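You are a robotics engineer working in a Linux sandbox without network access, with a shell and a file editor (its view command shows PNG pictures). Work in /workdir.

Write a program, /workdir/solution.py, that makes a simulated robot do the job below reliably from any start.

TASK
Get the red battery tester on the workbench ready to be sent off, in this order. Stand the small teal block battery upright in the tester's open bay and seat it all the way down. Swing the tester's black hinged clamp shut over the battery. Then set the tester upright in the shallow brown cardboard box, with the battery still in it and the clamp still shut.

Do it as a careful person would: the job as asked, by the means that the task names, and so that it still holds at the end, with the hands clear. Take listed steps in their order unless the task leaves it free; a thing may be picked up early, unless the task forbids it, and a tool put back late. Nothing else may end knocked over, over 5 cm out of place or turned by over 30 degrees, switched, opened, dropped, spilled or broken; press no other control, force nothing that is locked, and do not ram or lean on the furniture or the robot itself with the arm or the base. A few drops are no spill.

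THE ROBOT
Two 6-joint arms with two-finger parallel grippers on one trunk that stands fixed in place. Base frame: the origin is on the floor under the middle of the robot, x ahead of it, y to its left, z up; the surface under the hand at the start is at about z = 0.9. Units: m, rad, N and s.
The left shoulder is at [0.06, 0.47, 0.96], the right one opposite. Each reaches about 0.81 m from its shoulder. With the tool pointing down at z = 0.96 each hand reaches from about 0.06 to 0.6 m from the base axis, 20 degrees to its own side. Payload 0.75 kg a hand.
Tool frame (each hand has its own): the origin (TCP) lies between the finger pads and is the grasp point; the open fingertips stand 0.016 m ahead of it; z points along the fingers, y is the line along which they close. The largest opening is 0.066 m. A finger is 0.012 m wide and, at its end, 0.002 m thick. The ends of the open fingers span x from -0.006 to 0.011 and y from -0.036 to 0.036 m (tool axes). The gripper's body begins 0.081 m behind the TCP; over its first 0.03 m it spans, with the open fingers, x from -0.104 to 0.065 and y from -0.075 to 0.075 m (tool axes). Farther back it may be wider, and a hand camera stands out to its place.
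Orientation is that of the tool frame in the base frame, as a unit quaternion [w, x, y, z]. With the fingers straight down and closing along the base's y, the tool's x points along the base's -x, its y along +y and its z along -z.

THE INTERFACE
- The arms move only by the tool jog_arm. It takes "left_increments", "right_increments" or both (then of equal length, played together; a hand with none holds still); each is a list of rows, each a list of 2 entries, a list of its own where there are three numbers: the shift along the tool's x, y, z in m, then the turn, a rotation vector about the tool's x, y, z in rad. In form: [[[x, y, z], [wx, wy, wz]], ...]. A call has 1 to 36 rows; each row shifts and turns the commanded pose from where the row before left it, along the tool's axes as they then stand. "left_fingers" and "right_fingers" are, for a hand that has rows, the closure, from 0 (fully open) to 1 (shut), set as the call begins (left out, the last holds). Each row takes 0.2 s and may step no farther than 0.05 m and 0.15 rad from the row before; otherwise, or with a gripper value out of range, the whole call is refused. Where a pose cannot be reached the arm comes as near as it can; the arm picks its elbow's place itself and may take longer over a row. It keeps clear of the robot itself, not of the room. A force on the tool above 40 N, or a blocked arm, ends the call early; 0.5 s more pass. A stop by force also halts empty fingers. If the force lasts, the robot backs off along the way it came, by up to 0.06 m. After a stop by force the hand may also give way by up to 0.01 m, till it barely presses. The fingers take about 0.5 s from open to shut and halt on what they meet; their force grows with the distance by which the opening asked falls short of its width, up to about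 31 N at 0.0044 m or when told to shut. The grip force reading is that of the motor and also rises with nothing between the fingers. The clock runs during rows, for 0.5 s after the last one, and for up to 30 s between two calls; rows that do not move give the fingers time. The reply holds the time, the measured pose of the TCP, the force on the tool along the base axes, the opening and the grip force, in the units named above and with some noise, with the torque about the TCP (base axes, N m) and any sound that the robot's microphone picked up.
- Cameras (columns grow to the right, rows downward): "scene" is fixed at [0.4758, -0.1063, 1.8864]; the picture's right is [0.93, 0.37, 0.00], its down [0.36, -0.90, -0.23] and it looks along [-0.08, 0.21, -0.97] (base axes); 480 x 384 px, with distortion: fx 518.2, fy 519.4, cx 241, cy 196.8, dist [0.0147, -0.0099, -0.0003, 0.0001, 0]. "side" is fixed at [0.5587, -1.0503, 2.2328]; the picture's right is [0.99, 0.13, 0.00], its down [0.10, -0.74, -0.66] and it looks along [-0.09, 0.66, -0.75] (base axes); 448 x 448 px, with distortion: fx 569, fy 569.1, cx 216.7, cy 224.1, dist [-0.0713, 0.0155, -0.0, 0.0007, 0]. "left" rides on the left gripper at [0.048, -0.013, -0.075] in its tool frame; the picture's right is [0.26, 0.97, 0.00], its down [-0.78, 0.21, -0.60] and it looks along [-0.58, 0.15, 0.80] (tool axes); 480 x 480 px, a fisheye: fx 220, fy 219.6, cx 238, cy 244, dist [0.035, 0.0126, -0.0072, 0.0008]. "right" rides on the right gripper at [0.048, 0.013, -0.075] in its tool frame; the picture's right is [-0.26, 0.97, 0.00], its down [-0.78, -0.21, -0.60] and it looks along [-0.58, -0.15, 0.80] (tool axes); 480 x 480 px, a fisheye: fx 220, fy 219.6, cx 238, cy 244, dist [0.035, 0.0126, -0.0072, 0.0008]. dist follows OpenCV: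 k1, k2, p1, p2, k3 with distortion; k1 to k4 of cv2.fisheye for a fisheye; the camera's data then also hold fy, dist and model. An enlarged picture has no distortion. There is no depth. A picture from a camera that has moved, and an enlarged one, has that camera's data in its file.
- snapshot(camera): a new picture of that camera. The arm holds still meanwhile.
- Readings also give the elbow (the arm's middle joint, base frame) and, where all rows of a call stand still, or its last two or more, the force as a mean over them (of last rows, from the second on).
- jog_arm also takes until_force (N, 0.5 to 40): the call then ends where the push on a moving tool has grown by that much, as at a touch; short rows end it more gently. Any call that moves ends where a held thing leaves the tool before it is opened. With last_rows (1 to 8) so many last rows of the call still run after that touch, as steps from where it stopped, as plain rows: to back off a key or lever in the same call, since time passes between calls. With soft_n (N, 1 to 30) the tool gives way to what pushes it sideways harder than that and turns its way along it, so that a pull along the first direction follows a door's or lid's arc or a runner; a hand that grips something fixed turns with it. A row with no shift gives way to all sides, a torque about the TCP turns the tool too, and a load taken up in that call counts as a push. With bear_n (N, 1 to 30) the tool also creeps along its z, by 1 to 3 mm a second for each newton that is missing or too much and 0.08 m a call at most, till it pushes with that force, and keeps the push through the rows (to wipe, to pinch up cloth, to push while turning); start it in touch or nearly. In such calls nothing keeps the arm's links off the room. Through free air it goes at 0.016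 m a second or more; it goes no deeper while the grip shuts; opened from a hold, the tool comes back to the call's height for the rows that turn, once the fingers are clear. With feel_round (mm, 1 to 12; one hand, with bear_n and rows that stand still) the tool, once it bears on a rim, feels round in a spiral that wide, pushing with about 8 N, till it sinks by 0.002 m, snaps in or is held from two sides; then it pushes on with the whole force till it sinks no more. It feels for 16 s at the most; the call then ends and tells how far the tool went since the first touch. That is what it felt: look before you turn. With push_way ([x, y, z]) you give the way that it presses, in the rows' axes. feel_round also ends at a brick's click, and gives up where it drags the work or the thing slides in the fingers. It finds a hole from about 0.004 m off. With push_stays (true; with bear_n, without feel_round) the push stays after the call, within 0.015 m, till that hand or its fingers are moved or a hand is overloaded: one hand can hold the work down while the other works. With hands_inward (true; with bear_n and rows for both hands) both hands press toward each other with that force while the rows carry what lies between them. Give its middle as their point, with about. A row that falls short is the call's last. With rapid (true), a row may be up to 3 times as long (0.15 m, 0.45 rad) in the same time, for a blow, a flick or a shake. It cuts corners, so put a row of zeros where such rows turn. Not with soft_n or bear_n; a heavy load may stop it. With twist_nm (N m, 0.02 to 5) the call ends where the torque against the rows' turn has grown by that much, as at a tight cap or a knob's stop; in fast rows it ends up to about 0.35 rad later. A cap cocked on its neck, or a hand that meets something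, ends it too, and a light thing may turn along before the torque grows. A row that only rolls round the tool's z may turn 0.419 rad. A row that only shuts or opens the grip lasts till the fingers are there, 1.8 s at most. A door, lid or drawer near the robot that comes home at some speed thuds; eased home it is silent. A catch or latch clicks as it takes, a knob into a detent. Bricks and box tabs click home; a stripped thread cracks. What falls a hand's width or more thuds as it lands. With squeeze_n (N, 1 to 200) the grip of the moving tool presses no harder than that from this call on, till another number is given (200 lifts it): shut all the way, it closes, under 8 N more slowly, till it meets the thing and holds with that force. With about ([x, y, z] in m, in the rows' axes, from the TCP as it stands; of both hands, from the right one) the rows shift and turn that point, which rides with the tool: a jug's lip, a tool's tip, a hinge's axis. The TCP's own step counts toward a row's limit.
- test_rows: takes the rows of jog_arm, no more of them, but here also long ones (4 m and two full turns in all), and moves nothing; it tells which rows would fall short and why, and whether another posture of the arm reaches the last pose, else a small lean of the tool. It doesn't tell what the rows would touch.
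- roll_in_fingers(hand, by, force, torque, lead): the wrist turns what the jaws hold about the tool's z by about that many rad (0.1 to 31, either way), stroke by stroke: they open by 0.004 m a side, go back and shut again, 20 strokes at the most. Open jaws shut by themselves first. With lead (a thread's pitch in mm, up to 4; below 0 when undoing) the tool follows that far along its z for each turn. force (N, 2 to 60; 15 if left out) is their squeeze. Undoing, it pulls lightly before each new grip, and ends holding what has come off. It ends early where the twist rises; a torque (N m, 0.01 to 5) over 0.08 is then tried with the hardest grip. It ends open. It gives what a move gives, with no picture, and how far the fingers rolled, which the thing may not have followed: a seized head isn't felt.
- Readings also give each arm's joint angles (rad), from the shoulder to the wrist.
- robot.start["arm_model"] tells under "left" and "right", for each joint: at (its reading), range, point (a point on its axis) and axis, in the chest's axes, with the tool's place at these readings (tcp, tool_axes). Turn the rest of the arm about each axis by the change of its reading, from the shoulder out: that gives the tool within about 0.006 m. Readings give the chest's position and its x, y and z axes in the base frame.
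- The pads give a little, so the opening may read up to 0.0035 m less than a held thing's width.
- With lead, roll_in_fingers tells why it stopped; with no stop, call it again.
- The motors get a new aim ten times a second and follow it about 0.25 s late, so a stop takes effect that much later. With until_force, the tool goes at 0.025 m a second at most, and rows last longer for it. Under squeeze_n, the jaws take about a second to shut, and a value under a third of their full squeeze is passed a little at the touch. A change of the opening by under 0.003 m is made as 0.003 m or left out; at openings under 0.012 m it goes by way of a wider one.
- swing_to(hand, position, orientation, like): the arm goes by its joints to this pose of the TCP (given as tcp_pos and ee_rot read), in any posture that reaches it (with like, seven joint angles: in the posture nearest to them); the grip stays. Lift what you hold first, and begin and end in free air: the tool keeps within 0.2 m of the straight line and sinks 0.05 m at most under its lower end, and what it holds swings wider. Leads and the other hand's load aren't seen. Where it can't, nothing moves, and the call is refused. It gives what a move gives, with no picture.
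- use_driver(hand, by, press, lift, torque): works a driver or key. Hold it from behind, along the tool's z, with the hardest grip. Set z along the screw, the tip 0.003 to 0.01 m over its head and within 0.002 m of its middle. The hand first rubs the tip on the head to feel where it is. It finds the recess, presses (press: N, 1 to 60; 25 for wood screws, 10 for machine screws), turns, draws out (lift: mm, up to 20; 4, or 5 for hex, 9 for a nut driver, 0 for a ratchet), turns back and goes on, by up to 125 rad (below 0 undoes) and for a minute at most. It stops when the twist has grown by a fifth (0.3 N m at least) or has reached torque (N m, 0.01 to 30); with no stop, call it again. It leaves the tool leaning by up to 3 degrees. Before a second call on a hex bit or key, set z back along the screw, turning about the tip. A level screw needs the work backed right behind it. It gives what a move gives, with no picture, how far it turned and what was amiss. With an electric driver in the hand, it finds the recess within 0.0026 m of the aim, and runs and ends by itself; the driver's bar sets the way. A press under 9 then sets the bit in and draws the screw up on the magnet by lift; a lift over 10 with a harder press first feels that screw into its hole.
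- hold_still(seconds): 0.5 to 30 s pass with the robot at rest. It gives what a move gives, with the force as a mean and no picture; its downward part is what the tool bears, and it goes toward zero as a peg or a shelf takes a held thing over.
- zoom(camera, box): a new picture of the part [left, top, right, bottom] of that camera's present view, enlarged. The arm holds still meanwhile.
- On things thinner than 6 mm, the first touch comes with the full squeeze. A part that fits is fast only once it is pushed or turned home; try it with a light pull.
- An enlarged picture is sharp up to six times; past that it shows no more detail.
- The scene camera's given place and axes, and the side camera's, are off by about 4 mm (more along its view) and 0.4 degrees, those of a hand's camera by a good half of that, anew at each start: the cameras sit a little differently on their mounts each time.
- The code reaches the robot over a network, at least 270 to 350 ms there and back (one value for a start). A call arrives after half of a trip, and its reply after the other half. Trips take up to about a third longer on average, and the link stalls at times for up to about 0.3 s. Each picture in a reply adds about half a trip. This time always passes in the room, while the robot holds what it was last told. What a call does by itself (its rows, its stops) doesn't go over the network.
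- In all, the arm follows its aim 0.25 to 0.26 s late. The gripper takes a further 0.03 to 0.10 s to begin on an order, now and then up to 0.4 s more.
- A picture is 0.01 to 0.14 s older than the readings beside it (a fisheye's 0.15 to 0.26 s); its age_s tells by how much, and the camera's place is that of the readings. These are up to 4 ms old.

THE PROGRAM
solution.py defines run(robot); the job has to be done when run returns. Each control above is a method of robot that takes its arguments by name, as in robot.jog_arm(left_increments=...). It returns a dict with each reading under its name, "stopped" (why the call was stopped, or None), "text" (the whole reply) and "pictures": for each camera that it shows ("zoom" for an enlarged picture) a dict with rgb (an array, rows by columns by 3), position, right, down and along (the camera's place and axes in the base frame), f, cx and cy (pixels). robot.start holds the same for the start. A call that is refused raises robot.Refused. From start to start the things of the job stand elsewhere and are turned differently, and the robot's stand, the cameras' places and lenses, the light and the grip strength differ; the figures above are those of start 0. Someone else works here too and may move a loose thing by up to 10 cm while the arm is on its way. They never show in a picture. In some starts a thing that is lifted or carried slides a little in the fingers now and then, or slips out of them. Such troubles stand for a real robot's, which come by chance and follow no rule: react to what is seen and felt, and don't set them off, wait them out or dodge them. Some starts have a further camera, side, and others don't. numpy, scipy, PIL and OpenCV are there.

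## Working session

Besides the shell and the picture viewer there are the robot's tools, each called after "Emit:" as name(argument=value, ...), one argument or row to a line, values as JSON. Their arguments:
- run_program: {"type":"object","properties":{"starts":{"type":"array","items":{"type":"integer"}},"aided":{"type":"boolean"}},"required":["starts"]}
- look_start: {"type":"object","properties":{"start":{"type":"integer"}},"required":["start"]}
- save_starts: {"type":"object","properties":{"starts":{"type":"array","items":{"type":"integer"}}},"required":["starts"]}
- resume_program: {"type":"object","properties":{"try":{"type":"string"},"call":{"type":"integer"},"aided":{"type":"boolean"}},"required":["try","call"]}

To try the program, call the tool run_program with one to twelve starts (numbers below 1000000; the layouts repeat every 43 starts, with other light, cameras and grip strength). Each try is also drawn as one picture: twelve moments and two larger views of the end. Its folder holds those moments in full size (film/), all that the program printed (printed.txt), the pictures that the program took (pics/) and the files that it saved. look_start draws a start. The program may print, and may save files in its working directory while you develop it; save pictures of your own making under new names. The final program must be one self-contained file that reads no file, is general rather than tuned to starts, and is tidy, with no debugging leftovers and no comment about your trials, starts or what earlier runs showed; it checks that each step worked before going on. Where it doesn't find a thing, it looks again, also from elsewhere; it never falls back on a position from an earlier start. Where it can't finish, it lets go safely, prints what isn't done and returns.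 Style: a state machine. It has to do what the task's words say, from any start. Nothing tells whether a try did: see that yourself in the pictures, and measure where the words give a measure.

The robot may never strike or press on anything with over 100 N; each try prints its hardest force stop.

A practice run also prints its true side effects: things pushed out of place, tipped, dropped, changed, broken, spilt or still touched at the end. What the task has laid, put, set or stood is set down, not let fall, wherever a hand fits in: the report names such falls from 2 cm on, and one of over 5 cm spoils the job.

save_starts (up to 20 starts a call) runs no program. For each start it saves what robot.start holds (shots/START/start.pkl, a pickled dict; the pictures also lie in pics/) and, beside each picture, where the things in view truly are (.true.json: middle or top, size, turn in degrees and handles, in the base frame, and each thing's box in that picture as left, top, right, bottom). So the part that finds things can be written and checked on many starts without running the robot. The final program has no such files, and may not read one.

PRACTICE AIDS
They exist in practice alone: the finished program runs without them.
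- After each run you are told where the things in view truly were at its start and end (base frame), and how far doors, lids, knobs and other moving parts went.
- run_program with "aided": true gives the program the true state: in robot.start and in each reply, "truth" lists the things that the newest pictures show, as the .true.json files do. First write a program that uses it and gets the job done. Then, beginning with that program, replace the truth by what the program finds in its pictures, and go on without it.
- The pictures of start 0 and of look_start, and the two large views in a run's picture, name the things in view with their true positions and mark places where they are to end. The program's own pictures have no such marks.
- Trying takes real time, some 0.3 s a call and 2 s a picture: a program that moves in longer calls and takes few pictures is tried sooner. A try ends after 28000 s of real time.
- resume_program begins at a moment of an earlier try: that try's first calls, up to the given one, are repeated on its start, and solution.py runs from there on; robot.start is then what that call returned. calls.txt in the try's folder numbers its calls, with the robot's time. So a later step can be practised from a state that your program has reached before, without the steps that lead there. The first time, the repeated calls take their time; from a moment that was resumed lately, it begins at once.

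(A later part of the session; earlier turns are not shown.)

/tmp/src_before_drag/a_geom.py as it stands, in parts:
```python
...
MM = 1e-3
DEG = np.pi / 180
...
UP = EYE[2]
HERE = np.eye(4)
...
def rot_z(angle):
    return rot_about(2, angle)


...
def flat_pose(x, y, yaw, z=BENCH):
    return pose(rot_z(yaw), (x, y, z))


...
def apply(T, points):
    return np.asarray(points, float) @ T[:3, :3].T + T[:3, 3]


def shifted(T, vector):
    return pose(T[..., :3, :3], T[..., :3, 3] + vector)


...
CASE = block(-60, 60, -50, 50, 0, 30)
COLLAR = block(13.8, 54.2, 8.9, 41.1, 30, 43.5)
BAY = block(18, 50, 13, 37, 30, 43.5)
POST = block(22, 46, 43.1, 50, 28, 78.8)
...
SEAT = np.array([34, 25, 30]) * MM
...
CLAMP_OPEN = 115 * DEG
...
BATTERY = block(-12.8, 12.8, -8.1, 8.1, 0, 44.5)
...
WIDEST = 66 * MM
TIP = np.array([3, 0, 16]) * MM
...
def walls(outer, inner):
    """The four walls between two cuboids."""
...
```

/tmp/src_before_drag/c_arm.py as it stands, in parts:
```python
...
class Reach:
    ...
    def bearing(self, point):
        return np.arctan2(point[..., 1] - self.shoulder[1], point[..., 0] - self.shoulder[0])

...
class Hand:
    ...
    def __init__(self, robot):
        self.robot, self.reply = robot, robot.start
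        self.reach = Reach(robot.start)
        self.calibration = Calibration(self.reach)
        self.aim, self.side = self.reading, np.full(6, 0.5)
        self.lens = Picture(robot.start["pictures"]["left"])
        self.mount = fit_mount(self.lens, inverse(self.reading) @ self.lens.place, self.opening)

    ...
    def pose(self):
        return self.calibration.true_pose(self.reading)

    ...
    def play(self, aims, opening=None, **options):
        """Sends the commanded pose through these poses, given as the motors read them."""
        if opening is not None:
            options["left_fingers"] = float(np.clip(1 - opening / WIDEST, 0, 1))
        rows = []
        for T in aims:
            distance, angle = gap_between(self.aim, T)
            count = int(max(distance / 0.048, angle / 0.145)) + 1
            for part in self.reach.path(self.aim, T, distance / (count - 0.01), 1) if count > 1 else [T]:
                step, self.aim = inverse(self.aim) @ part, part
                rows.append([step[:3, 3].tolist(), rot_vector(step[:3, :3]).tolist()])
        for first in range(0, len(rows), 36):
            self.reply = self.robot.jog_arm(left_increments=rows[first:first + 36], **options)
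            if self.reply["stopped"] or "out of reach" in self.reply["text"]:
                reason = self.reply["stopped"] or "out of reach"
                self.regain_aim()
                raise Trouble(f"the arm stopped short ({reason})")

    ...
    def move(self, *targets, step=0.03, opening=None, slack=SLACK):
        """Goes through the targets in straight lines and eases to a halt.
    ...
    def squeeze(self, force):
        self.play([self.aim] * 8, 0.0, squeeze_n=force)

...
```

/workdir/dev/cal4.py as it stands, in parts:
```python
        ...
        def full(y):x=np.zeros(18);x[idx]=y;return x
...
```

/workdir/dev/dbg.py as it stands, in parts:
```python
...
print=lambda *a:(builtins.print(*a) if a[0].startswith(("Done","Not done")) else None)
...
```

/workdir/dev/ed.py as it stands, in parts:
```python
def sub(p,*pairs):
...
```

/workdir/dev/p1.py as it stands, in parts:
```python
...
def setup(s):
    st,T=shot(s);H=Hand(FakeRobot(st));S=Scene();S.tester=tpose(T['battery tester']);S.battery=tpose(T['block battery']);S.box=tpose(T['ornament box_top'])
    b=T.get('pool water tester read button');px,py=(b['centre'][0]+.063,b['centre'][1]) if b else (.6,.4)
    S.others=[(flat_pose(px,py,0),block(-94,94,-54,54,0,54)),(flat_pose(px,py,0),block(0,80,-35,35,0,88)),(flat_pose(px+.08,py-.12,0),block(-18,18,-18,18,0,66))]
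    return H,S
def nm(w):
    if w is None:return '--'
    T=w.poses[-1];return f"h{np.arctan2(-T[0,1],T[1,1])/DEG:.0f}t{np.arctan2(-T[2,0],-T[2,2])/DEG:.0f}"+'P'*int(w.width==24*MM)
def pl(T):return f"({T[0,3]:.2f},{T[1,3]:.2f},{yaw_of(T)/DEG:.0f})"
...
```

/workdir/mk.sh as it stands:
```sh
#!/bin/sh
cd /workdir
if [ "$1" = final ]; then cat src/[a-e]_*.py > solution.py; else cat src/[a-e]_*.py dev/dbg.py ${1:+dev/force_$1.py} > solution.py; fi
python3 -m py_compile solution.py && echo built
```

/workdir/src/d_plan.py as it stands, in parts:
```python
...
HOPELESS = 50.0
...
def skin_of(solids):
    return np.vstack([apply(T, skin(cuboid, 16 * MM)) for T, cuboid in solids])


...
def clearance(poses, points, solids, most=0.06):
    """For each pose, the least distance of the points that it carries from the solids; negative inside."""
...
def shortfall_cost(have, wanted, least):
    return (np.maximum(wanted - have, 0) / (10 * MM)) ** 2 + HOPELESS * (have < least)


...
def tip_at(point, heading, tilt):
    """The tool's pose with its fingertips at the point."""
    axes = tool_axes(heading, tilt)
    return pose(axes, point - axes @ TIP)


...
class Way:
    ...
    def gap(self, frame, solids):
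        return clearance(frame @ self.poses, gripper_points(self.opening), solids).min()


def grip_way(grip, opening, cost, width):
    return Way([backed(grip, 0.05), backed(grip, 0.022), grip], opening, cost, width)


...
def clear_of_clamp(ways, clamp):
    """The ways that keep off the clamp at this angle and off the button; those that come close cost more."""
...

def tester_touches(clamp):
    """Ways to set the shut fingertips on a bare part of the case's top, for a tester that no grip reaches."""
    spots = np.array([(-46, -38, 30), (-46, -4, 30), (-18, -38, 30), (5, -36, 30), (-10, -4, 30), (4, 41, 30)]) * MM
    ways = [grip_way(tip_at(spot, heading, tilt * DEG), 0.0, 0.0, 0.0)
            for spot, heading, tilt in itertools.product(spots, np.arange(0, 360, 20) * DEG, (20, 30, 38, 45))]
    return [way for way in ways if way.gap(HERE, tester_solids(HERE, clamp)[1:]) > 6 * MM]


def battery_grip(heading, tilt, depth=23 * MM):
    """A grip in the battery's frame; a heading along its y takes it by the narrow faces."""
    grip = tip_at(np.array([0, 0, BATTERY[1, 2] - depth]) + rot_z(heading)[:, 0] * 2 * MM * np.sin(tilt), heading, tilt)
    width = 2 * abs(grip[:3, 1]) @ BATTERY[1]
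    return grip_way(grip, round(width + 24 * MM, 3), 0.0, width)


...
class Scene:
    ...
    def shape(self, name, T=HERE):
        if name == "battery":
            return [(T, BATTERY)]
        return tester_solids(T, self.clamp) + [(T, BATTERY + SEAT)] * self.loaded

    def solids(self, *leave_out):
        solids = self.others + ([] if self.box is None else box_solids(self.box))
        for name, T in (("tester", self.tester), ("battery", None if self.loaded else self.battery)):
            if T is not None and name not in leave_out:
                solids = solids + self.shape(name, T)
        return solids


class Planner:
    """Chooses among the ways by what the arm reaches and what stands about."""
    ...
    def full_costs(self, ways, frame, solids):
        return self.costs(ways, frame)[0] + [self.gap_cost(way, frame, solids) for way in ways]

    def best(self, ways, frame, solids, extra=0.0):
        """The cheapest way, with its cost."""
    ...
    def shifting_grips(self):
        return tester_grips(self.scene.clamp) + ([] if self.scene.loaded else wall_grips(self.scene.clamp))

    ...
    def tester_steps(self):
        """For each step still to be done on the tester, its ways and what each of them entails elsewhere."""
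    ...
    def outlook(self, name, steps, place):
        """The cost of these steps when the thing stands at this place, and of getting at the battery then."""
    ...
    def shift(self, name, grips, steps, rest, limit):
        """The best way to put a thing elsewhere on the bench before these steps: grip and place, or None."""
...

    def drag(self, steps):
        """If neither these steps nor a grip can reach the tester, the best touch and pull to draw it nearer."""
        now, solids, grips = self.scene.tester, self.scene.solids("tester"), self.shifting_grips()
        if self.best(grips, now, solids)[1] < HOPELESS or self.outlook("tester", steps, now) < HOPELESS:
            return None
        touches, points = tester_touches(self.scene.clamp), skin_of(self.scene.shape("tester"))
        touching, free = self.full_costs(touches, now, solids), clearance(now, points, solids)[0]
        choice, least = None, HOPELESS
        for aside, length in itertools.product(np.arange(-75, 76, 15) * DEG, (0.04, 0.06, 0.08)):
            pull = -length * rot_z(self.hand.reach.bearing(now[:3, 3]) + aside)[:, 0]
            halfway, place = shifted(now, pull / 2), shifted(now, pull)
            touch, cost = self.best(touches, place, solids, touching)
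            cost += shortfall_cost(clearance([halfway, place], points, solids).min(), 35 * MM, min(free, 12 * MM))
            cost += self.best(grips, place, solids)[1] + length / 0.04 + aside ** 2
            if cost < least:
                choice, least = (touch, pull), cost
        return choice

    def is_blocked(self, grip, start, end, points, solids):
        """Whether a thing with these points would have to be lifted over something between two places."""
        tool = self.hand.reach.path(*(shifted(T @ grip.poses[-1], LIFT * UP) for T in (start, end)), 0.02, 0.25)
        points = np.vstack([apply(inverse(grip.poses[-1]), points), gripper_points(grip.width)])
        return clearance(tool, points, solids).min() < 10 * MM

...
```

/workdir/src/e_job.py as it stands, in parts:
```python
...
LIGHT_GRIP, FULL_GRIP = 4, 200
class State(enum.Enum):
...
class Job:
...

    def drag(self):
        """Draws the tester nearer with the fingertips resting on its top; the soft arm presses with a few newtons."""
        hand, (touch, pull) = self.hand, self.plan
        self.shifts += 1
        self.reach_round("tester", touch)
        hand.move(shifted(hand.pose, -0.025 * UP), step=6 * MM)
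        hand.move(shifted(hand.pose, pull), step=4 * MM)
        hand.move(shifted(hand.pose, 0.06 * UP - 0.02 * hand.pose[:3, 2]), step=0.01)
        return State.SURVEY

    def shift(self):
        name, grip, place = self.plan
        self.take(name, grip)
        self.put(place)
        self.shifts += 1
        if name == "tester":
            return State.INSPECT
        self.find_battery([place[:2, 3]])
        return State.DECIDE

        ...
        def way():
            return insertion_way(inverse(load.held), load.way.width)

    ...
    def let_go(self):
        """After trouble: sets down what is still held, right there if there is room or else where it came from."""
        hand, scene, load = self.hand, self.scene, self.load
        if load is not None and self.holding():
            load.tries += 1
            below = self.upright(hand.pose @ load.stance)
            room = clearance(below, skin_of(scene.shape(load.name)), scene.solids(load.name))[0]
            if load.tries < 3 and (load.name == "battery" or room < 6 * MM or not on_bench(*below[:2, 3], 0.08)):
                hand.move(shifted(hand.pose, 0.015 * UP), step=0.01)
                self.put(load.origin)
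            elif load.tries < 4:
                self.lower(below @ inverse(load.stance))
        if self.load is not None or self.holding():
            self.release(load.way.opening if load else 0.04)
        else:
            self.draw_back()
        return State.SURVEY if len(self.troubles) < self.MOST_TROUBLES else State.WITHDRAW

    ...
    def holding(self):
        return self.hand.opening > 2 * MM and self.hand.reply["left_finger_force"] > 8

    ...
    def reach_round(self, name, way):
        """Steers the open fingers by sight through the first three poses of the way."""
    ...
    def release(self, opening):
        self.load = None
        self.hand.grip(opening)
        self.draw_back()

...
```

```bash
cd /workdir/dev; cat > mc2.py <<'EOF'
from p1 import *
bad=pickle.load(open('/tmp/bad.pkl','rb'))+[(28,flat_pose(.703,.08,-6*DEG),'real'),(13,flat_pose(.712,.188,24*DEG),'real')]
def mk(specs,op,width):
    ways=[grip_way(tip_at(np.array([x,y,z])*MM,h*DEG,t*DEG),op*MM,8.0,width*MM) for x,y,z,h,t in specs]
    return clear_of_clamp(ways,CLAMP_OPEN)
def own(ways,parts,m=1*MM):return [w for w in ways if w.gap(HERE,[(HERE,p) for p in parts])>m]
C={}
C['post side']=own(mk([(34+4*np.cos(h*DEG),46.5,z,h,t) for h in(0,180) for t in(40,46,52,57,61) for z in(52,58,64)],22,7),[CASE,COLLAR])
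C['post front']=own(mk([(34,50,z,90,t) for t in(40,46,52,57,61) for z in(52,58,64)],44,24),[CASE,COLLAR])
C['post back']=own(mk([(34,43,z,-90,t) for t in(40,46,52,57,61) for z in(46,52,58,64)],44,24),[CASE,COLLAR])
C['collar skew']=mk([(x,y,34+6*np.sin(t*DEG),h+k,t) for x,y,h in((34,20,90),(34,23,-90),(33,29,0),(34,29,180)) for t in range(20,56,5) for k in(-20,-10,10,20)],64,40)
C['collar near']=mk([(x,y,34+6*np.sin(t*DEG),h,t) for x,y,h in((34,17,90),(23,29,0),(45,29,180)) for t in range(20,56,5)],56,40)
C['wall skew']=mk([(34+w*(t-19)/3,11,35+6*np.sin(t*DEG),90-90*w+k,t) for w in(1,-1) for t in range(25,56,5) for k in(-30,-20,-10,0,10,20,30)]+[(x,25,35+6*np.sin(t*DEG),h+k,t) for x in(16,52) for h in(90,-90) for t in range(10,46,5) for k in(-30,-20,-10,0,10,20,30)],22,4.2)
C['wall near']=mk([(24 if w>0 else 44,11,35+6*np.sin(t*DEG),90-90*w+k,t) for w in(1,-1) for t in range(25,56,5) for k in(-20,-10,0,10,20)],22,4.2)
C['hook']=mk([(34-4*np.cos(h*DEG),25-2*np.sin(h*DEG),38+4*np.sin(t*DEG),h,t) for h in range(0,360,15) for t in range(10,56,5)],0,0)
print({k:len(v) for k,v in C.items()})
P=None;res=[]
for s,T,w in bad:
    H,S=setup(s)
    if P is None:P=Planner(H,S)
    P.hand,P.scene=H,S;S.tester=T;P.least_gap,P.least_room=3*MM,6*MM
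    r=[P.best(v,T,S.solids('tester'))[1]<HOPELESS if v else False for v in C.values()];res.append(r)
    print(s,pl(T),w[0],''.join('X' if x else '.' for x in r),end=' | ' if len(res)%3 else '\n')
res=np.array(res);print();print(dict(zip(C,res.sum(0))),res.any(1).sum(),len(res))
EOF
time python3 mc2.py
```

```text
{'post side': 10, 'post front': 15, 'post back': 19, 'collar skew': 50, 'collar near': 20, 'wall skew': 132, 'wall near': 64, 'hook': 130}
1 (0.69,0.18,39) c ..XX..XX | 1 (0.69,0.16,29) c X.XX..XX | 1 (0.69,0.16,37) c ..XX..XX
1 (0.68,0.17,29) c X.XXX.XX | 1 (0.67,0.17,38) c X.XX..XX | 1 (0.68,0.18,32) c X.XX..XX
1 (0.67,0.16,30) c X.XX..XX | 1 (0.68,0.15,38) c ..XX..XX | 1 (0.68,0.16,40) c ..XX..XX
1 (0.68,0.17,44) c ..XX..XX | 1 (0.66,0.15,38) c X.XX..XX | 1 (0.67,0.18,46) c ..XX..XX
1 (0.67,0.17,37) c X.XX..XX | 1 (0.66,0.16,38) c X.XX..XX | 1 (0.69,0.15,36) c ..XX..XX
1 (0.66,0.17,40) c X.XX..XX | 3 (0.61,0.16,-90) c .X...XXX | 8 (0.66,0.12,-97) c .X.X.X.X
8 (0.65,0.12,-99) c .X.X.X.X | 8 (0.66,0.12,-94) c .X.X.X.X | 8 (0.62,0.11,-92) c .X.X.XXX
8 (0.63,0.12,-97) c .X.X.XXX | 10 (0.59,0.13,-100) c .X.X.XXX | 13 (0.70,0.15,25) f ...X..XX
13 (0.71,0.13,21) f ...X...X | 13 (0.71,0.16,23) f ...X..XX | 13 (0.72,0.17,17) f X..X..XX
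13 (0.72,0.14,14) f ...X..XX | 13 (0.69,0.12,10) f X..X..XX | 13 (0.71,0.18,26) c X..X..XX
13 (0.68,0.20,18) c .....XXX | 13 (0.71,0.14,19) f ...X..XX | 13 (0.70,0.14,11) f X..X..XX
13 (0.70,0.15,12) f X..XX.XX | 13 (0.70,0.14,17) f X..X..XX | 13 (0.72,0.13,16) f .......X
13 (0.70,0.20,11) c ......XX | 13 (0.71,0.16,10) f X..XX.XX | 13 (0.71,0.16,16) f X..X..XX
13 (0.71,0.15,13) f X..X..XX | 13 (0.70,0.20,7) c ......XX | 13 (0.70,0.15,24) f X..X..XX
13 (0.69,0.20,18) c ......XX | 13 (0.68,0.12,14) f X..X..XX | 13 (0.71,0.20,9) c ......XX
13 (0.71,0.18,19) f X...X.XX | 13 (0.72,0.16,18) f ...X..XX | 13 (0.72,0.14,9) f ...X..XX
16 (0.55,0.13,62) f X.XX.XXX | 18 (0.61,0.12,-88) c .X.X.XXX | 28 (0.71,0.10,-20) f ........
28 (0.70,0.11,-7) f X..XX.XX | 28 (0.69,0.16,-6) c ......XX | 28 (0.70,0.09,-15) f X.......
28 (0.70,0.16,-13) c ......XX | 28 (0.71,0.12,-8) f X...X.XX | 28 (0.68,0.08,-21) f X...X.X.
28 (0.68,0.07,-7) f X..XX.XX | 31 (0.74,0.21,-159) f ...X.XXX | 31 (0.74,0.23,-160) f ...X.XXX
31 (0.74,0.23,-158) f ...X.XXX | 31 (0.73,0.18,-156) f ...X.XXX | 31 (0.75,0.21,-145) f ...X.X.X
31 (0.74,0.19,-160) f ...X.XXX | 31 (0.75,0.19,-145) f ...X...X | 31 (0.75,0.20,-145) f ...X.X.X
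31 (0.75,0.20,-147) f ...X...X | 31 (0.72,0.19,-156) f ...XXXXX | 31 (0.74,0.17,-160) f ...X.XXX
31 (0.75,0.18,-142) f ...X...X | 31 (0.74,0.17,-153) f ...X.XXX | 31 (0.75,0.19,-148) f ...X...X
33 (0.68,0.19,1) c .....XXX | 28 (0.70,0.08,-6) r ........ | 13 (0.71,0.19,24) r X.....XX

{'post side': np.int64(28), 'post front': np.int64(8), 'post back': np.int64(17), 'collar skew': np.int64(58), 'collar near': np.int64(9), 'wall skew': np.int64(21), 'wall near': np.int64(61), 'hook': np.int64(71)} 73 75
real	0m3.959s
user	0m3.880s
sys	0m0.214s
```

```bash
cd /workdir/dev; cat > mc2.py <<'EOF'
from p1 import *
bad=pickle.load(open('/tmp/bad.pkl','rb'))+[(28,flat_pose(.703,.08,-6*DEG),'real'),(13,flat_pose(.712,.188,24*DEG),'real')]
OWN=[(HERE,p) for p in [CASE,POST,*walls(COLLAR,BAY)]]
def mk(x,y,z,h,op,tilts=(20,30,40,45,50,55,60),skews=(-30,-20,-10,0,10,20,30)):
    ways=[grip_way(tip_at(np.array([x,y,z+6*np.sin(t*DEG)])*MM,(h+k)*DEG,t*DEG),op*MM,0,0) for t in tilts for k in skews]
    return [w for w in clear_of_clamp(ways,CLAMP_OPEN) if w.gap(HERE,OWN)>2.5*MM]
C={}
C['post side']=mk(30,46.5,50,0,24)+mk(38,46.5,50,180,24)
C['post side hi']=mk(30,46.5,57,0,24)+mk(38,46.5,57,180,24)
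C['post front']=mk(34,49,54,90,50)
C['post back']=mk(34,44,46,-90,50)
C['collar']=mk(34,20,35,90,64)+mk(34,23,35,-90,64)+mk(33,29,35,0,64)+mk(34,29,35,180,64)
C['collar near']=mk(34,17,35,90,64)+mk(22,27,35,0,60)+mk(46,27,35,180,60)
C['wall']=mk(40,11,37,0,20)+mk(28,11,37,180,20)+mk(16,29,37,90,20)+mk(52,29,37,90,20)
C['post+wall']=mk(27,29,35,0,54)+mk(41,29,35,180,54)
print({k:len(v) for k,v in C.items()})
P=None;res=[]
for s,T,w in bad:
    H,S=setup(s)
    if P is None:P=Planner(H,S)
    P.hand,P.scene=H,S;S.tester=T;P.least_gap,P.least_room=3*MM,6*MM
    r=[P.best(v,T,S.solids('tester'))[1]<HOPELESS if v else False for v in C.values()];res.append(r)
    print(s,pl(T),w[0],''.join('X' if x else '.' for x in r),end=' | ' if len(res)%3 else '\n')
res=np.array(res);print();print(dict(zip(C,res.sum(0))),res.any(1).sum(),len(res))
EOF
time python3 mc2.py
```

```text
{'post side': 58, 'post side hi': 42, 'post front': 49, 'post back': 33, 'collar': 97, 'collar near': 91, 'wall': 30, 'post+wall': 44}
1 (0.69,0.18,39) c XX..XX.X | 1 (0.69,0.16,29) c XX..XX.X | 1 (0.69,0.16,37) c XX.XXX.X
1 (0.68,0.17,29) c XX..XX.X | 1 (0.67,0.17,38) c XX..XX.X | 1 (0.68,0.18,32) c XX..XX.X
1 (0.67,0.16,30) c XX.XXX.X | 1 (0.68,0.15,38) c XX.XXX.X | 1 (0.68,0.16,40) c XX..XX.X
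1 (0.68,0.17,44) c XX..XX.X | 1 (0.66,0.15,38) c XX.XXX.X | 1 (0.67,0.18,46) c XX..XX.X
1 (0.67,0.17,37) c XX..XX.X | 1 (0.66,0.16,38) c XX.XXX.X | 1 (0.69,0.15,36) c XX.XXX.X
1 (0.66,0.17,40) c XX.XXX.X | 3 (0.61,0.16,-90) c XXX.XXXX | 8 (0.66,0.12,-97) c ..X.XX..
8 (0.65,0.12,-99) c ..X.XX.. | 8 (0.66,0.12,-94) c ..X.XX.. | 8 (0.62,0.11,-92) c XXX.XX..
8 (0.63,0.12,-97) c XXX.XX.. | 10 (0.59,0.13,-100) c XXX.XXXX | 13 (0.70,0.15,25) f XX.XXX.X
13 (0.71,0.13,21) f XX.XXX.X | 13 (0.71,0.16,23) f XX.XXX.X | 13 (0.72,0.17,17) f XX..XX.X
13 (0.72,0.14,14) f XX..XX.X | 13 (0.69,0.12,10) f XX.XXX.X | 13 (0.71,0.18,26) c XX.XXX.X
13 (0.68,0.20,18) c ......X. | 13 (0.71,0.14,19) f XX.XXX.X | 13 (0.70,0.14,11) f XX..XX.X
13 (0.70,0.15,12) f XX.XXX.X | 13 (0.70,0.14,17) f XX.XXX.X | 13 (0.72,0.13,16) f XX.XXX.X
13 (0.70,0.20,11) c ......X. | 13 (0.71,0.16,10) f XX..XX.X | 13 (0.71,0.16,16) f XX.XXX.X
13 (0.71,0.15,13) f XX..XX.X | 13 (0.70,0.20,7) c .X....X. | 13 (0.70,0.15,24) f XX.XXX.X
13 (0.69,0.20,18) c ...X..X. | 13 (0.68,0.12,14) f XX.XXX.X | 13 (0.71,0.20,9) c XX....X.
13 (0.71,0.18,19) f XX.XXX.X | 13 (0.72,0.16,18) f XX..XX.X | 13 (0.72,0.14,9) f XX..XX.X
16 (0.55,0.13,62) f XX.XXXXX | 18 (0.61,0.12,-88) c XXX.XXXX | 28 (0.71,0.10,-20) f XX..XX.X
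28 (0.70,0.11,-7) f XX..XX.X | 28 (0.69,0.16,-6) c ......X. | 28 (0.70,0.09,-15) f XX..XX.X
28 (0.70,0.16,-13) c ......X. | 28 (0.71,0.12,-8) f XX..XX.X | 28 (0.68,0.08,-21) f XX..XX.X
28 (0.68,0.07,-7) f XX..XX.X | 31 (0.74,0.21,-159) f XXX.XX.X | 31 (0.74,0.23,-160) f XXX.XX.X
31 (0.74,0.23,-158) f XXX.XX.X | 31 (0.73,0.18,-156) f XXX.XX.. | 31 (0.75,0.21,-145) f ..X.XX..
31 (0.74,0.19,-160) f XXX.XX.. | 31 (0.75,0.19,-145) f ..X.XX.. | 31 (0.75,0.20,-145) f ..X.XX..
31 (0.75,0.20,-147) f ..X.XX.. | 31 (0.72,0.19,-156) f XXX.XX.. | 31 (0.74,0.17,-160) f ....XX..
31 (0.75,0.18,-142) f ....XX.. | 31 (0.74,0.17,-153) f ..X.XX.. | 31 (0.75,0.19,-148) f ..X.XX..
33 (0.68,0.19,1) c XX...XXX | 28 (0.70,0.08,-6) r XX..XX.X | 13 (0.71,0.19,24) r XX.X.X.X

{'post side': np.int64(58), 'post side hi': np.int64(59), 'post front': np.int64(20), 'post back': np.int64(23), 'collar': np.int64(66), 'collar near': np.int64(68), 'wall': np.int64(12), 'post+wall': np.int64(52)} 75 75
real	0m4.335s
user	0m4.300s
sys	0m0.215s
```

```bash
cd /workdir/dev; cat > /tmp/e.py <<'EOF'
from ed import sub
sub('d_plan.py',
(('''def tester_touches(clamp):''','''def battery_grip(heading'''),
'''def tester_pinches(clamp, loaded):
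    """Light holds on the post, the collar or one of its walls, also askew; a hold askew may turn the tester."""
    ways, own = [], [(HERE, part) for part in [CASE, POST, *walls(COLLAR, BAY)] + [BATTERY + SEAT] * loaded]
    sites = ((30, 46.5, 52, 0, 24), (38, 46.5, 52, 180, 24), (34, 49, 54, 90, 50), (34, 44, 46, -90, 50),
             (34, 20, 35, 90, 64), (34, 23, 35, -90, 64), (33, 29, 35, 0, 64), (34, 29, 35, 180, 64),
             (16, 29, 37, 90, 20), (52, 29, 37, 90, 20), (40, 11, 37, 0, 20), (28, 11, 37, 180, 20))
    for (*site, heading, opening), tilt, skew in itertools.product(
            sites, np.array([20, 30, 40, 45, 50, 55, 60]) * DEG, np.arange(-30, 31, 10) * DEG):
        spot = (site + 6 * np.sin(tilt) * UP) * MM
        ways.append(grip_way(tip_at(spot, heading * DEG + skew, tilt), opening * MM, (skew / 0.2) ** 2, 0.0))
        ways[-1].turn = pose(rot_z(skew), spot - rot_z(skew) @ spot)
    return [way for way in clear_of_clamp(ways, clamp) if way.gap(HERE, own) > 2.5 * MM]


'''),
(('''    def drag(self, steps):''','''    def is_blocked(self'''),
'''    def drag(self, steps):
        """If neither these steps nor a grip can reach the tester, the best hold and pull to draw it nearer."""
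        scene, grips = self.scene, self.shifting_grips()
        now, solids = scene.tester, scene.solids("tester")
        if self.best(grips, now, solids)[1] < HOPELESS or self.outlook("tester", steps, now) < HOPELESS:
            return None
        pinches, points = tester_pinches(scene.clamp, scene.loaded), skin_of(scene.shape("tester"))
        pinching, free = self.full_costs(pinches, now, solids), clearance(now, points, solids)[0]
        choice, least = None, HOPELESS
        for aside, length in itertools.product(np.arange(-75, 76, 15) * DEG, (0.04, 0.06, 0.08)):
            pull = -length * rot_z(self.hand.reach.bearing(now[:3, 3]) + aside)[:, 0]
            pinch, cost = self.best(pinches, shifted(now, pull), solids, pinching)
            places = [shifted(T, share * pull) for share in (1, 0.5) for T in (now, now @ pinch.turn)]
            cost += shortfall_cost(clearance(places, points, solids).min(), 35 * MM, min(free, 5 * MM))
            cost += np.mean([self.best(grips, T, solids)[1] for T in places[:2]]) / 2 + length / 0.04 + aside ** 2
            if cost < least:
                choice, least = (pinch, pull), cost
        return choice

'''))
sub('e_job.py',
(('''    def drag(self):''','''    def shift(self):'''),
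'''    def drag(self):
        """Slides a tester that stands too far off to be lifted nearer to the arm."""
        hand, (pinch, pull) = self.hand, self.plan
        self.shifts += 1
        self.reach_round("tester", pinch)
        hand.squeeze(LIGHT_GRIP)
        hand.move(shifted(hand.pose, pull), step=4 * MM)
        self.release(pinch.opening)
        return State.SURVEY

'''),
('''        if self.load is not None or self.holding():
            self.release(load.way.opening if load else 0.04)
''','''        if hand.squeezing:
            self.release(load.way.opening if load else hand.opening + 0.02)
'''))
sub('c_arm.py',
('''        self.aim, self.side = self.reading, np.full(6, 0.5)
''','''        self.aim, self.side, self.squeezing = self.reading, np.full(6, 0.5), False
'''),
('''            options["left_fingers"] = float(np.clip(1 - opening / WIDEST, 0, 1))
''','''            options["left_fingers"], self.squeezing = float(np.clip(1 - opening / WIDEST, 0, 1)), not opening
'''))
EOF
python3 - < /tmp/e.py; cat > mc3.py <<'EOF'
from p1 import *
bad=pickle.load(open('/tmp/bad.pkl','rb'))+[(28,flat_pose(.703,.08,-6*DEG),'real'),(13,flat_pose(.712,.188,24*DEG),'real')]
P=None;n=0
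for s,T,w in bad:
    H,S=setup(s)
    if P is None:P=Planner(H,S)
    P.hand,P.scene=H,S;S.tester=T;t0=time.time();P.least_gap,P.least_room=6*MM,9*MM;steps=P.tester_steps();d=P.drag(steps);k=''
    if not d:P.least_gap,P.least_room=0,5*MM;d=P.drag(steps);k='N'
    n+=bool(d)
    print(s,pl(T),w[0],k,d and f"{nm(d[0])} {(apply(d[0].poses[-1],TIP)*1e3).round()} {(d[1][:2]*1e3).round()}" or f"{P.outlook('tester',steps,T):.0f}",f"{time.time()-t0:.0f}s",flush=True)
print(n,len(bad))
EOF
time python3 mc3.py
```

```text
1 (0.69,0.18,39) c  h-10t60 [30. 46. 57.] [-75. -27.] 2s
1 (0.69,0.16,29) c  h-10t60 [30. 46. 57.] [-80.  -5.] 2s
1 (0.69,0.16,37) c  h-10t60 [30. 46. 57.] [-80.  -6.] 2s
1 (0.68,0.17,29) c  h-0t60 [30. 46. 57.] [-57. -19.] 2s
1 (0.67,0.17,38) c  h-10t60 [30. 46. 57.] [-57. -20.] 2s
1 (0.68,0.18,32) c  h-10t60 [30. 46. 57.] [-75. -27.] 2s
1 (0.67,0.16,30) c  h-0t60 [30. 46. 57.] [-60.  -3.] 2s
1 (0.68,0.15,38) c  h-10t60 [30. 46. 57.] [-59.  13.] 2s
1 (0.68,0.16,40) c  h-10t60 [30. 46. 57.] [-60.  -3.] 2s
1 (0.68,0.17,44) c  h-10t60 [30. 46. 57.] [-57. -20.] 2s
1 (0.66,0.15,38) c  h-10t60 [30. 46. 57.] [-39.   9.] 2s
1 (0.67,0.18,46) c  h-10t60 [30. 46. 57.] [-80.  -6.] 2s
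1 (0.67,0.17,37) c  h-10t60 [30. 46. 57.] [-76. -26.] 2s
1 (0.66,0.16,38) c  h-10t60 [30. 46. 57.] [-38. -12.] 2s
1 (0.69,0.15,36) c  h-10t60 [30. 46. 57.] [-60.  -3.] 2s
1 (0.66,0.17,40) c  h-10t60 [30. 46. 57.] [-80.  -5.] 2s
3 (0.61,0.16,-90) c  h90t40 [16. 29. 41.] [-43.  42.] 2s
8 (0.66,0.12,-97) c  h80t60 [34. 49. 59.] [-28.  28.] 2s
8 (0.65,0.12,-99) c  h80t60 [34. 49. 59.] [-28.  29.] 2s
8 (0.66,0.12,-94) c  h80t60 [34. 49. 59.] [-28.  28.] 2s
8 (0.62,0.11,-92) c  h80t60 [34. 49. 59.] [-41.  44.] 2s
8 (0.63,0.12,-97) c  h80t55 [34. 49. 59.] [-41.  44.] 2s
10 (0.59,0.13,-100) c  h90t40 [16. 29. 41.] [-27.  53.] 2s
13 (0.70,0.15,25) f  h-10t60 [30. 46. 57.] [-59.  12.] 2s
13 (0.71,0.13,21) f  h-10t60 [30. 46. 57.] [-71.  37.] 2s
13 (0.71,0.16,23) f  h-10t60 [30. 46. 57.] [-60.  -5.] 2s
13 (0.72,0.17,17) f  h-10t60 [30. 46. 57.] [-40.  -4.] 2s
13 (0.72,0.14,14) f  h-10t60 [30. 46. 57.] [-36.  18.] 2s
13 (0.69,0.12,10) f  h-10t60 [30. 46. 57.] [-43.  42.] 2s
13 (0.71,0.18,26) c  h-10t60 [30. 46. 57.] [-37. -14.] 2s
13 (0.68,0.20,18) c  h-10t50 [40. 11. 42.] [-37. -47.] 2s
13 (0.71,0.14,19) f  h-10t60 [30. 46. 57.] [-30.  27.] 2s
13 (0.70,0.14,11) f  h-10t60 [30. 46. 57.] [-36.  18.] 2s
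13 (0.70,0.15,12) f  h-0t60 [30. 46. 57.] [-36.  18.] 2s
13 (0.70,0.14,17) f  h-10t60 [30. 46. 57.] [-36.  18.] 2s
13 (0.72,0.13,16) f  h-10t60 [30. 46. 57.] [-44.  41.] 2s
13 (0.70,0.20,11) c  h-10t50 [40. 11. 42.] [-64. -48.] 2s
13 (0.71,0.16,10) f  h-0t60 [30. 46. 57.] [-39.   7.] 2s
13 (0.71,0.16,16) f  h-0t60 [30. 46. 57.] [-39.   7.] 2s
13 (0.71,0.15,13) f  h-10t60 [30. 46. 57.] [-36.  18.] 2s
13 (0.70,0.20,7) c  h-10t50 [40. 11. 42.] [-64. -48.] 2s
13 (0.70,0.15,24) f  h-10t60 [30. 46. 57.] [-59.  12.] 2s
13 (0.69,0.20,18) c  h-10t50 [40. 11. 42.] [-37. -47.] 2s
13 (0.68,0.12,14) f  h-10t60 [30. 46. 57.] [-43.  42.] 2s
13 (0.71,0.20,9) c  h-10t50 [40. 11. 42.] [-64. -48.] 2s
13 (0.71,0.18,19) f  h-0t60 [30. 46. 57.] [-56. -22.] 2s
13 (0.72,0.16,18) f  h-10t60 [30. 46. 57.] [-39.   7.] 2s
13 (0.72,0.14,9) f  h-10t60 [30. 46. 57.] [-36.  18.] 2s
16 (0.55,0.13,62) f  h-170t55 [38. 46. 57.] [-75.  27.] 2s
18 (0.61,0.12,-88) c  h80t55 [34. 49. 59.] [-27.  30.] 2s
28 (0.71,0.10,-20) f N h-0t60 [30. 46. 57.] [-40.  -0.] 2s
28 (0.70,0.11,-7) f  h-0t60 [30. 46. 57.] [-35.  20.] 2s
28 (0.69,0.16,-6) c  h-10t50 [40. 11. 42.] [-67. -44.] 2s
28 (0.70,0.09,-15) f  h-0t60 [30. 46. 57.] [-38.  11.] 2s
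28 (0.70,0.16,-13) c N h-10t50 [40. 11. 42.] [-66. -45.] 3s
28 (0.71,0.12,-8) f  h-0t60 [30. 46. 57.] [-39.   9.] 2s
28 (0.68,0.08,-21) f  h-20t60 [30. 46. 57.] [-28.  53.] 2s
28 (0.68,0.07,-7) f  h-0t60 [30. 46. 57.] [-40.  44.] 2s
31 (0.74,0.21,-159) f  h100t60 [34. 20. 40.] [-59.  -9.] 2s
31 (0.74,0.23,-160) f  h160t60 [38. 46. 57.] [-36. -17.] 2s
31 (0.74,0.23,-158) f  h100t55 [34. 20. 40.] [-72. -34.] 2s
31 (0.73,0.18,-156) f  h100t60 [34. 20. 40.] [-55.  24.] 2s
31 (0.75,0.21,-145) f  h100t60 [34. 20. 40.] [-36. -17.] 2s
31 (0.74,0.19,-160) f  h100t60 [34. 20. 40.] [-60.   7.] 2s
31 (0.75,0.19,-145) f  h100t60 [34. 20. 40.] [-40.   5.] 2s
31 (0.75,0.20,-145) f  h100t60 [34. 20. 40.] [-40.  -6.] 2s
31 (0.75,0.20,-147) f  h100t60 [34. 20. 40.] [-40.   5.] 2s
31 (0.72,0.19,-156) f  h100t60 [34. 20. 40.] [-40.   5.] 2s
31 (0.74,0.17,-160) f  h110t60 [34. 20. 40.] [-62.  50.] 2s
31 (0.75,0.18,-142) f  h100t60 [34. 20. 40.] [-32.  25.] 2s
31 (0.74,0.17,-153) f  h100t60 [34. 20. 40.] [-47.  38.] 2s
31 (0.75,0.19,-148) f  h100t60 [34. 20. 40.] [-37.  15.] 2s
33 (0.68,0.19,1) c  h-10t50 [40. 11. 42.] [-80.  -8.] 2s
28 (0.70,0.08,-6) r  h-10t60 [30. 46. 57.] [-38.  11.] 2s
13 (0.71,0.19,24) r  h-0t60 [30. 46. 57.] [-56. -22.] 2s
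75 75
real	2m30.026s
user	2m29.783s
sys	0m0.226s
```

```bash
cd /workdir; ./mk.sh drag
```

```text
built
```

Emit:
run_program(
  starts=[13,31,28,1],
  aided=true,
)

```text
start 13: the program ran to its end; ended at 278 s after 140 calls; force stops 0; side effects: none; picture: runs/045_start13/film.png
truly, at the start (base frame, m): block battery middle [0.405, 0.181, 0.924], turned -71.0 degrees; battery tester bay top [0.65, 0.173, 0.93], turned -73.0 degrees; battery tester contact clamp middle [0.639, 0.212, 1.016], turned to 115.0 degrees (shut 0.0, open 115.0); battery tester middle [0.625, 0.14, 0.939], turned 17.0 degrees; ornament box top [0.555, -0.08, 0.904], turned -1.0 degrees; ornament box middle [0.555, -0.08, 0.93], turned -1.0 degrees; pool water tester read button middle [0.537, 0.4, 0.943], slid to -0.0 (shut 0.0, open 0.004)
truly, at the end (base frame, m): block battery middle [0.497, -0.052, 0.958], turned 50.0 degrees; battery tester bay top [0.493, -0.052, 0.934], turned -39.0 degrees; battery tester contact clamp middle [0.497, -0.055, 0.988], turned to 1.0 degrees (shut 0.0, open 115.0); battery tester middle [0.491, -0.094, 0.943], turned 51.0 degrees; ornament box top [0.555, -0.08, 0.904], turned -1.0 degrees; empty can middle [0.4, -0.5, 0.961], turned -90.0 degrees; pool water tester read button middle [0.537, 0.4, 0.943], slid to -0.0 (shut 0.0, open 0.004); battery tester test button middle [0.53, -0.081, 0.942], slid to -0.0 (shut 0.0, open 0.004); pool water tester light cap middle [0.637, 0.4, 0.973], turned to -0.0 degrees (shut 0.0, open 110.0)
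truly, parts that move: battery tester contact clamp turns from 0 (shut) to 115 (open) degrees: 115 at the start, 1 to 115 on the way, 1 at the end; pool water tester read button slides from 0 (shut) to 4 (open) mm: -0 at the start, -0 to -0 on the way, -0 at the end; battery tester test button slides from 0 (shut) to 4 (open) mm: -0 at the start, -0 to -0 on the way, -0 at the end; pool water tester light cap turns from 0 (shut) to 110 (open) degrees: -0 at the start, -0 to -0 on the way, -0 at the end; battery drawer slides from 0 (shut) to 400 (open) mm: 0 at the start, 0 to 0 on the way, 0 at the end; pool test drawer slides from 0 (shut) to 400 (open) mm: 0 at the start, 0 to 0 on the way, 0 at the end; date label printer power switch turns from 0 (shut) to 36 (open) degrees: -0 at the start, -0 to -0 on the way, -0 at the end; date label printer print button slides from 0 (shut) to 4 (open) mm: -0 at the start, -0 to -0 on the way, -0 at the end
Done.

start 31: the program ran to its end; ended at 314 s after 174 calls; force stops 0; side effects: none; picture: runs/045_start31/film.png
truly, at the start (base frame, m): block battery middle [0.48, 0.195, 0.924], turned 101.0 degrees; battery tester bay top [0.635, 0.159, 0.93], turned 119.0 degrees; battery tester contact clamp middle [0.654, 0.124, 1.016], turned to 115.0 degrees (shut 0.0, open 115.0); battery tester middle [0.652, 0.197, 0.939], turned -151.0 degrees; ornament box top [0.55, -0.05, 0.904], turned -180.0 degrees; empty can middle [0.45, -0.45, 0.961], turned -90.0 degrees; battery tester test button middle [0.612, 0.199, 0.938], slid to -0.0 (shut 0.0, open 0.004); ornament box middle [0.55, -0.05, 0.93], turned -180.0 degrees; pool water tester read button middle [0.587, 0.45, 0.943], slid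 to -0.0 (shut 0.0, open 0.004)
truly, at the end (base frame, m): block battery middle [0.477, -0.026, 0.958], turned 49.0 degrees; battery tester bay top [0.479, -0.026, 0.934], turned -40.0 degrees; battery tester contact clamp middle [0.483, -0.029, 0.988], turned to 1.2 degrees (shut 0.0, open 115.0); battery tester middle [0.476, -0.068, 0.943], turned 50.0 degrees; ornament box top [0.55, -0.05, 0.904], turned -180.0 degrees; empty can middle [0.45, -0.45, 0.961], turned -90.0 degrees; battery tester test button middle [0.515, -0.056, 0.942], slid to -0.0 (shut 0.0, open 0.004); ornament box middle [0.55, -0.05, 0.93], turned -180.0 degrees
truly, parts that move: battery tester contact clamp turns from 0 (shut) to 115 (open) degrees: 115 at the start, 0.8 to 115 on the way, 1.2 at the end; battery tester test button slides from 0 (shut) to 4 (open) mm: -0 at the start, -0 to -0 on the way, -0 at the end; pool water tester read button slides from 0 (shut) to 4 (open) mm: -0 at the start, -0 to -0 on the way, -0 at the end; pool water tester light cap turns from 0 (shut) to 110 (open) degrees: -0 at the start, -0 to -0 on the way, -0 at the end; battery drawer slides from 0 (shut) to 400 (open) mm: 0 at the start, 0 to 0 on the way, 0 at the end; pool test drawer slides from 0 (shut) to 400 (open) mm: 0 at the start, 0 to 0 on the way, 0 at the end; date label printer power switch turns from 0 (shut) to 36 (open) degrees: -0 at the start, -0 to -0 on the way, -0 at the end; date label printer print button slides from 0 (shut) to 4 (open) mm: -0 at the start, -0 to -0 on the way, -0 at the end
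Done.

start 28: the program ran to its end; ended at 391 s after 211 calls; force stops 0; side effects: none; picture: runs/045_start28/film.png
truly, at the start (base frame, m): block battery middle [0.501, 0.135, 0.924], turned 95.0 degrees; battery tester bay top [0.65, 0.138, 0.93], turned -105.0 degrees; battery tester contact clamp middle [0.661, 0.177, 1.016], turned to 115.0 degrees (shut 0.0, open 115.0); battery tester middle [0.611, 0.123, 0.939], turned -15.0 degrees; ornament box top [0.574, -0.125, 0.904], turned -6.0 degrees; empty can middle [0.45, -0.55, 0.961], turned -90.0 degrees; pool water tester read button middle [0.587, 0.35, 0.943], slid to -0.0 (shut 0.0, open 0.004); battery tester test button middle [0.638, 0.093, 0.938], slid to -0.0 (shut 0.0, open 0.004)
truly, at the end (base frame, m): block battery middle [0.507, -0.087, 0.958], turned 43.0 degrees; battery tester bay top [0.509, -0.088, 0.934], turned -46.0 degrees; battery tester contact clamp middle [0.513, -0.092, 0.988], turned to 1.2 degrees (shut 0.0, open 115.0); battery tester middle [0.502, -0.13, 0.943], turned 44.0 degrees; ornament box top [0.574, -0.125, 0.904], turned -6.0 degrees; empty can middle [0.45, -0.55, 0.961], turned -90.0 degrees; pool water tester read button middle [0.587, 0.35, 0.943], slid to -0.0 (shut 0.0, open 0.004)
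truly, parts that move: battery tester contact clamp turns from 0 (shut) to 115 (open) degrees: 115 at the start, 1 to 115 on the way, 1.2 at the end; pool water tester read button slides from 0 (shut) to 4 (open) mm: -0 at the start, -0 to -0 on the way, -0 at the end; battery tester test button slides from 0 (shut) to 4 (open) mm: -0 at the start, -0 to -0 on the way, -0 at the end; pool water tester light cap turns from 0 (shut) to 110 (open) degrees: -0 at the start, -0 to -0 on the way, -0 at the end; battery drawer slides from 0 (shut) to 400 (open) mm: 0 at the start, 0 to 0 on the way, 0 at the end; pool test drawer slides from 0 (shut) to 400 (open) mm: 0 at the start, 0 to 0 on the way, 0 at the end; date label printer power switch turns from 0 (shut) to 36 (open) degrees: -0 at the start, -0 to -0 on the way, -0 at the end; date label printer print button slides from 0 (shut) to 4 (open) mm: -0 at the start, -0 to -0 on the way, -0 at the end
Done.

start 1: the program ran to its end; ended at 692 s after 359 calls; force stops 0; side effects: none; picture: runs/045_start1/film.png
truly, at the start (base frame, m): block battery middle [0.455, 0.323, 0.924], turned -139.0 degrees; battery tester bay top [0.61, 0.199, 0.93], turned -54.0 degrees; battery tester contact clamp middle [0.586, 0.232, 1.016], turned to 115.0 degrees (shut 0.0, open 115.0); battery tester middle [0.597, 0.159, 0.939], turned 36.0 degrees; ornament box top [0.58, -0.096, 0.904], turned -177.0 degrees; empty can middle [0.4, -0.5, 0.961], turned -90.0 degrees; pool water tester read button middle [0.537, 0.4, 0.943], slid to -0.0 (shut 0.0, open 0.004); battery tester test button middle [0.637, 0.161, 0.938], slid to -0.0 (shut 0.0, open 0.004); pool water tester light cap middle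 [0.637, 0.4, 0.973], turned to -0.0 degrees (shut 0.0, open 110.0); pool water tester middle [0.6, 0.4, 0.922], turned -90.0 degrees
truly, at the end (base frame, m): block battery middle [0.513, -0.074, 0.958], turned 52.0 degrees; battery tester bay top [0.514, -0.075, 0.934], turned -38.0 degrees; battery tester contact clamp middle [0.518, -0.078, 0.988], turned to 1.2 degrees (shut 0.0, open 115.0); battery tester middle [0.513, -0.118, 0.943], turned 52.0 degrees; ornament box top [0.58, -0.096, 0.904], turned -177.0 degrees; empty can middle [0.4, -0.5, 0.961], turned -90.0 degrees; pool water tester read button middle [0.537, 0.4, 0.943], slid to -0.0 (shut 0.0, open 0.004); pool water tester light cap middle [0.637, 0.4, 0.973], turned to -0.0 degrees (shut 0.0, open 110.0); pool water tester middle [0.6, 0.4, 0.922], turned -90.0 degrees
truly, parts that move: battery tester contact clamp turns from 0 (shut) to 115 (open) degrees: 115 at the start, 1.2 to 115 on the way, 1.2 at the end; pool water tester read button slides from 0 (shut) to 4 (open) mm: -0 at the start, -0 to -0 on the way, -0 at the end; battery tester test button slides from 0 (shut) to 4 (open) mm: -0 at the start, -0 to -0 on the way, -0 at the end; pool water tester light cap turns from 0 (shut) to 110 (open) degrees: -0 at the start, -0 to -0 on the way, -0 at the end; battery drawer slides from 0 (shut) to 400 (open) mm: 0 at the start, 0 to 0 on the way, 0 at the end; pool test drawer slides from 0 (shut) to 400 (open) mm: 0 at the start, 0 to 0 on the way, 0 at the end; bulb drawer slides from 0 (shut) to 400 (open) mm: 0 at the start, 0 to 0 on the way, 0 at the end; date label printer power switch turns from 0 (shut) to 36 (open) degrees: -0 at the start, -0 to -0 on the way, -0 at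 the end
Done.
```

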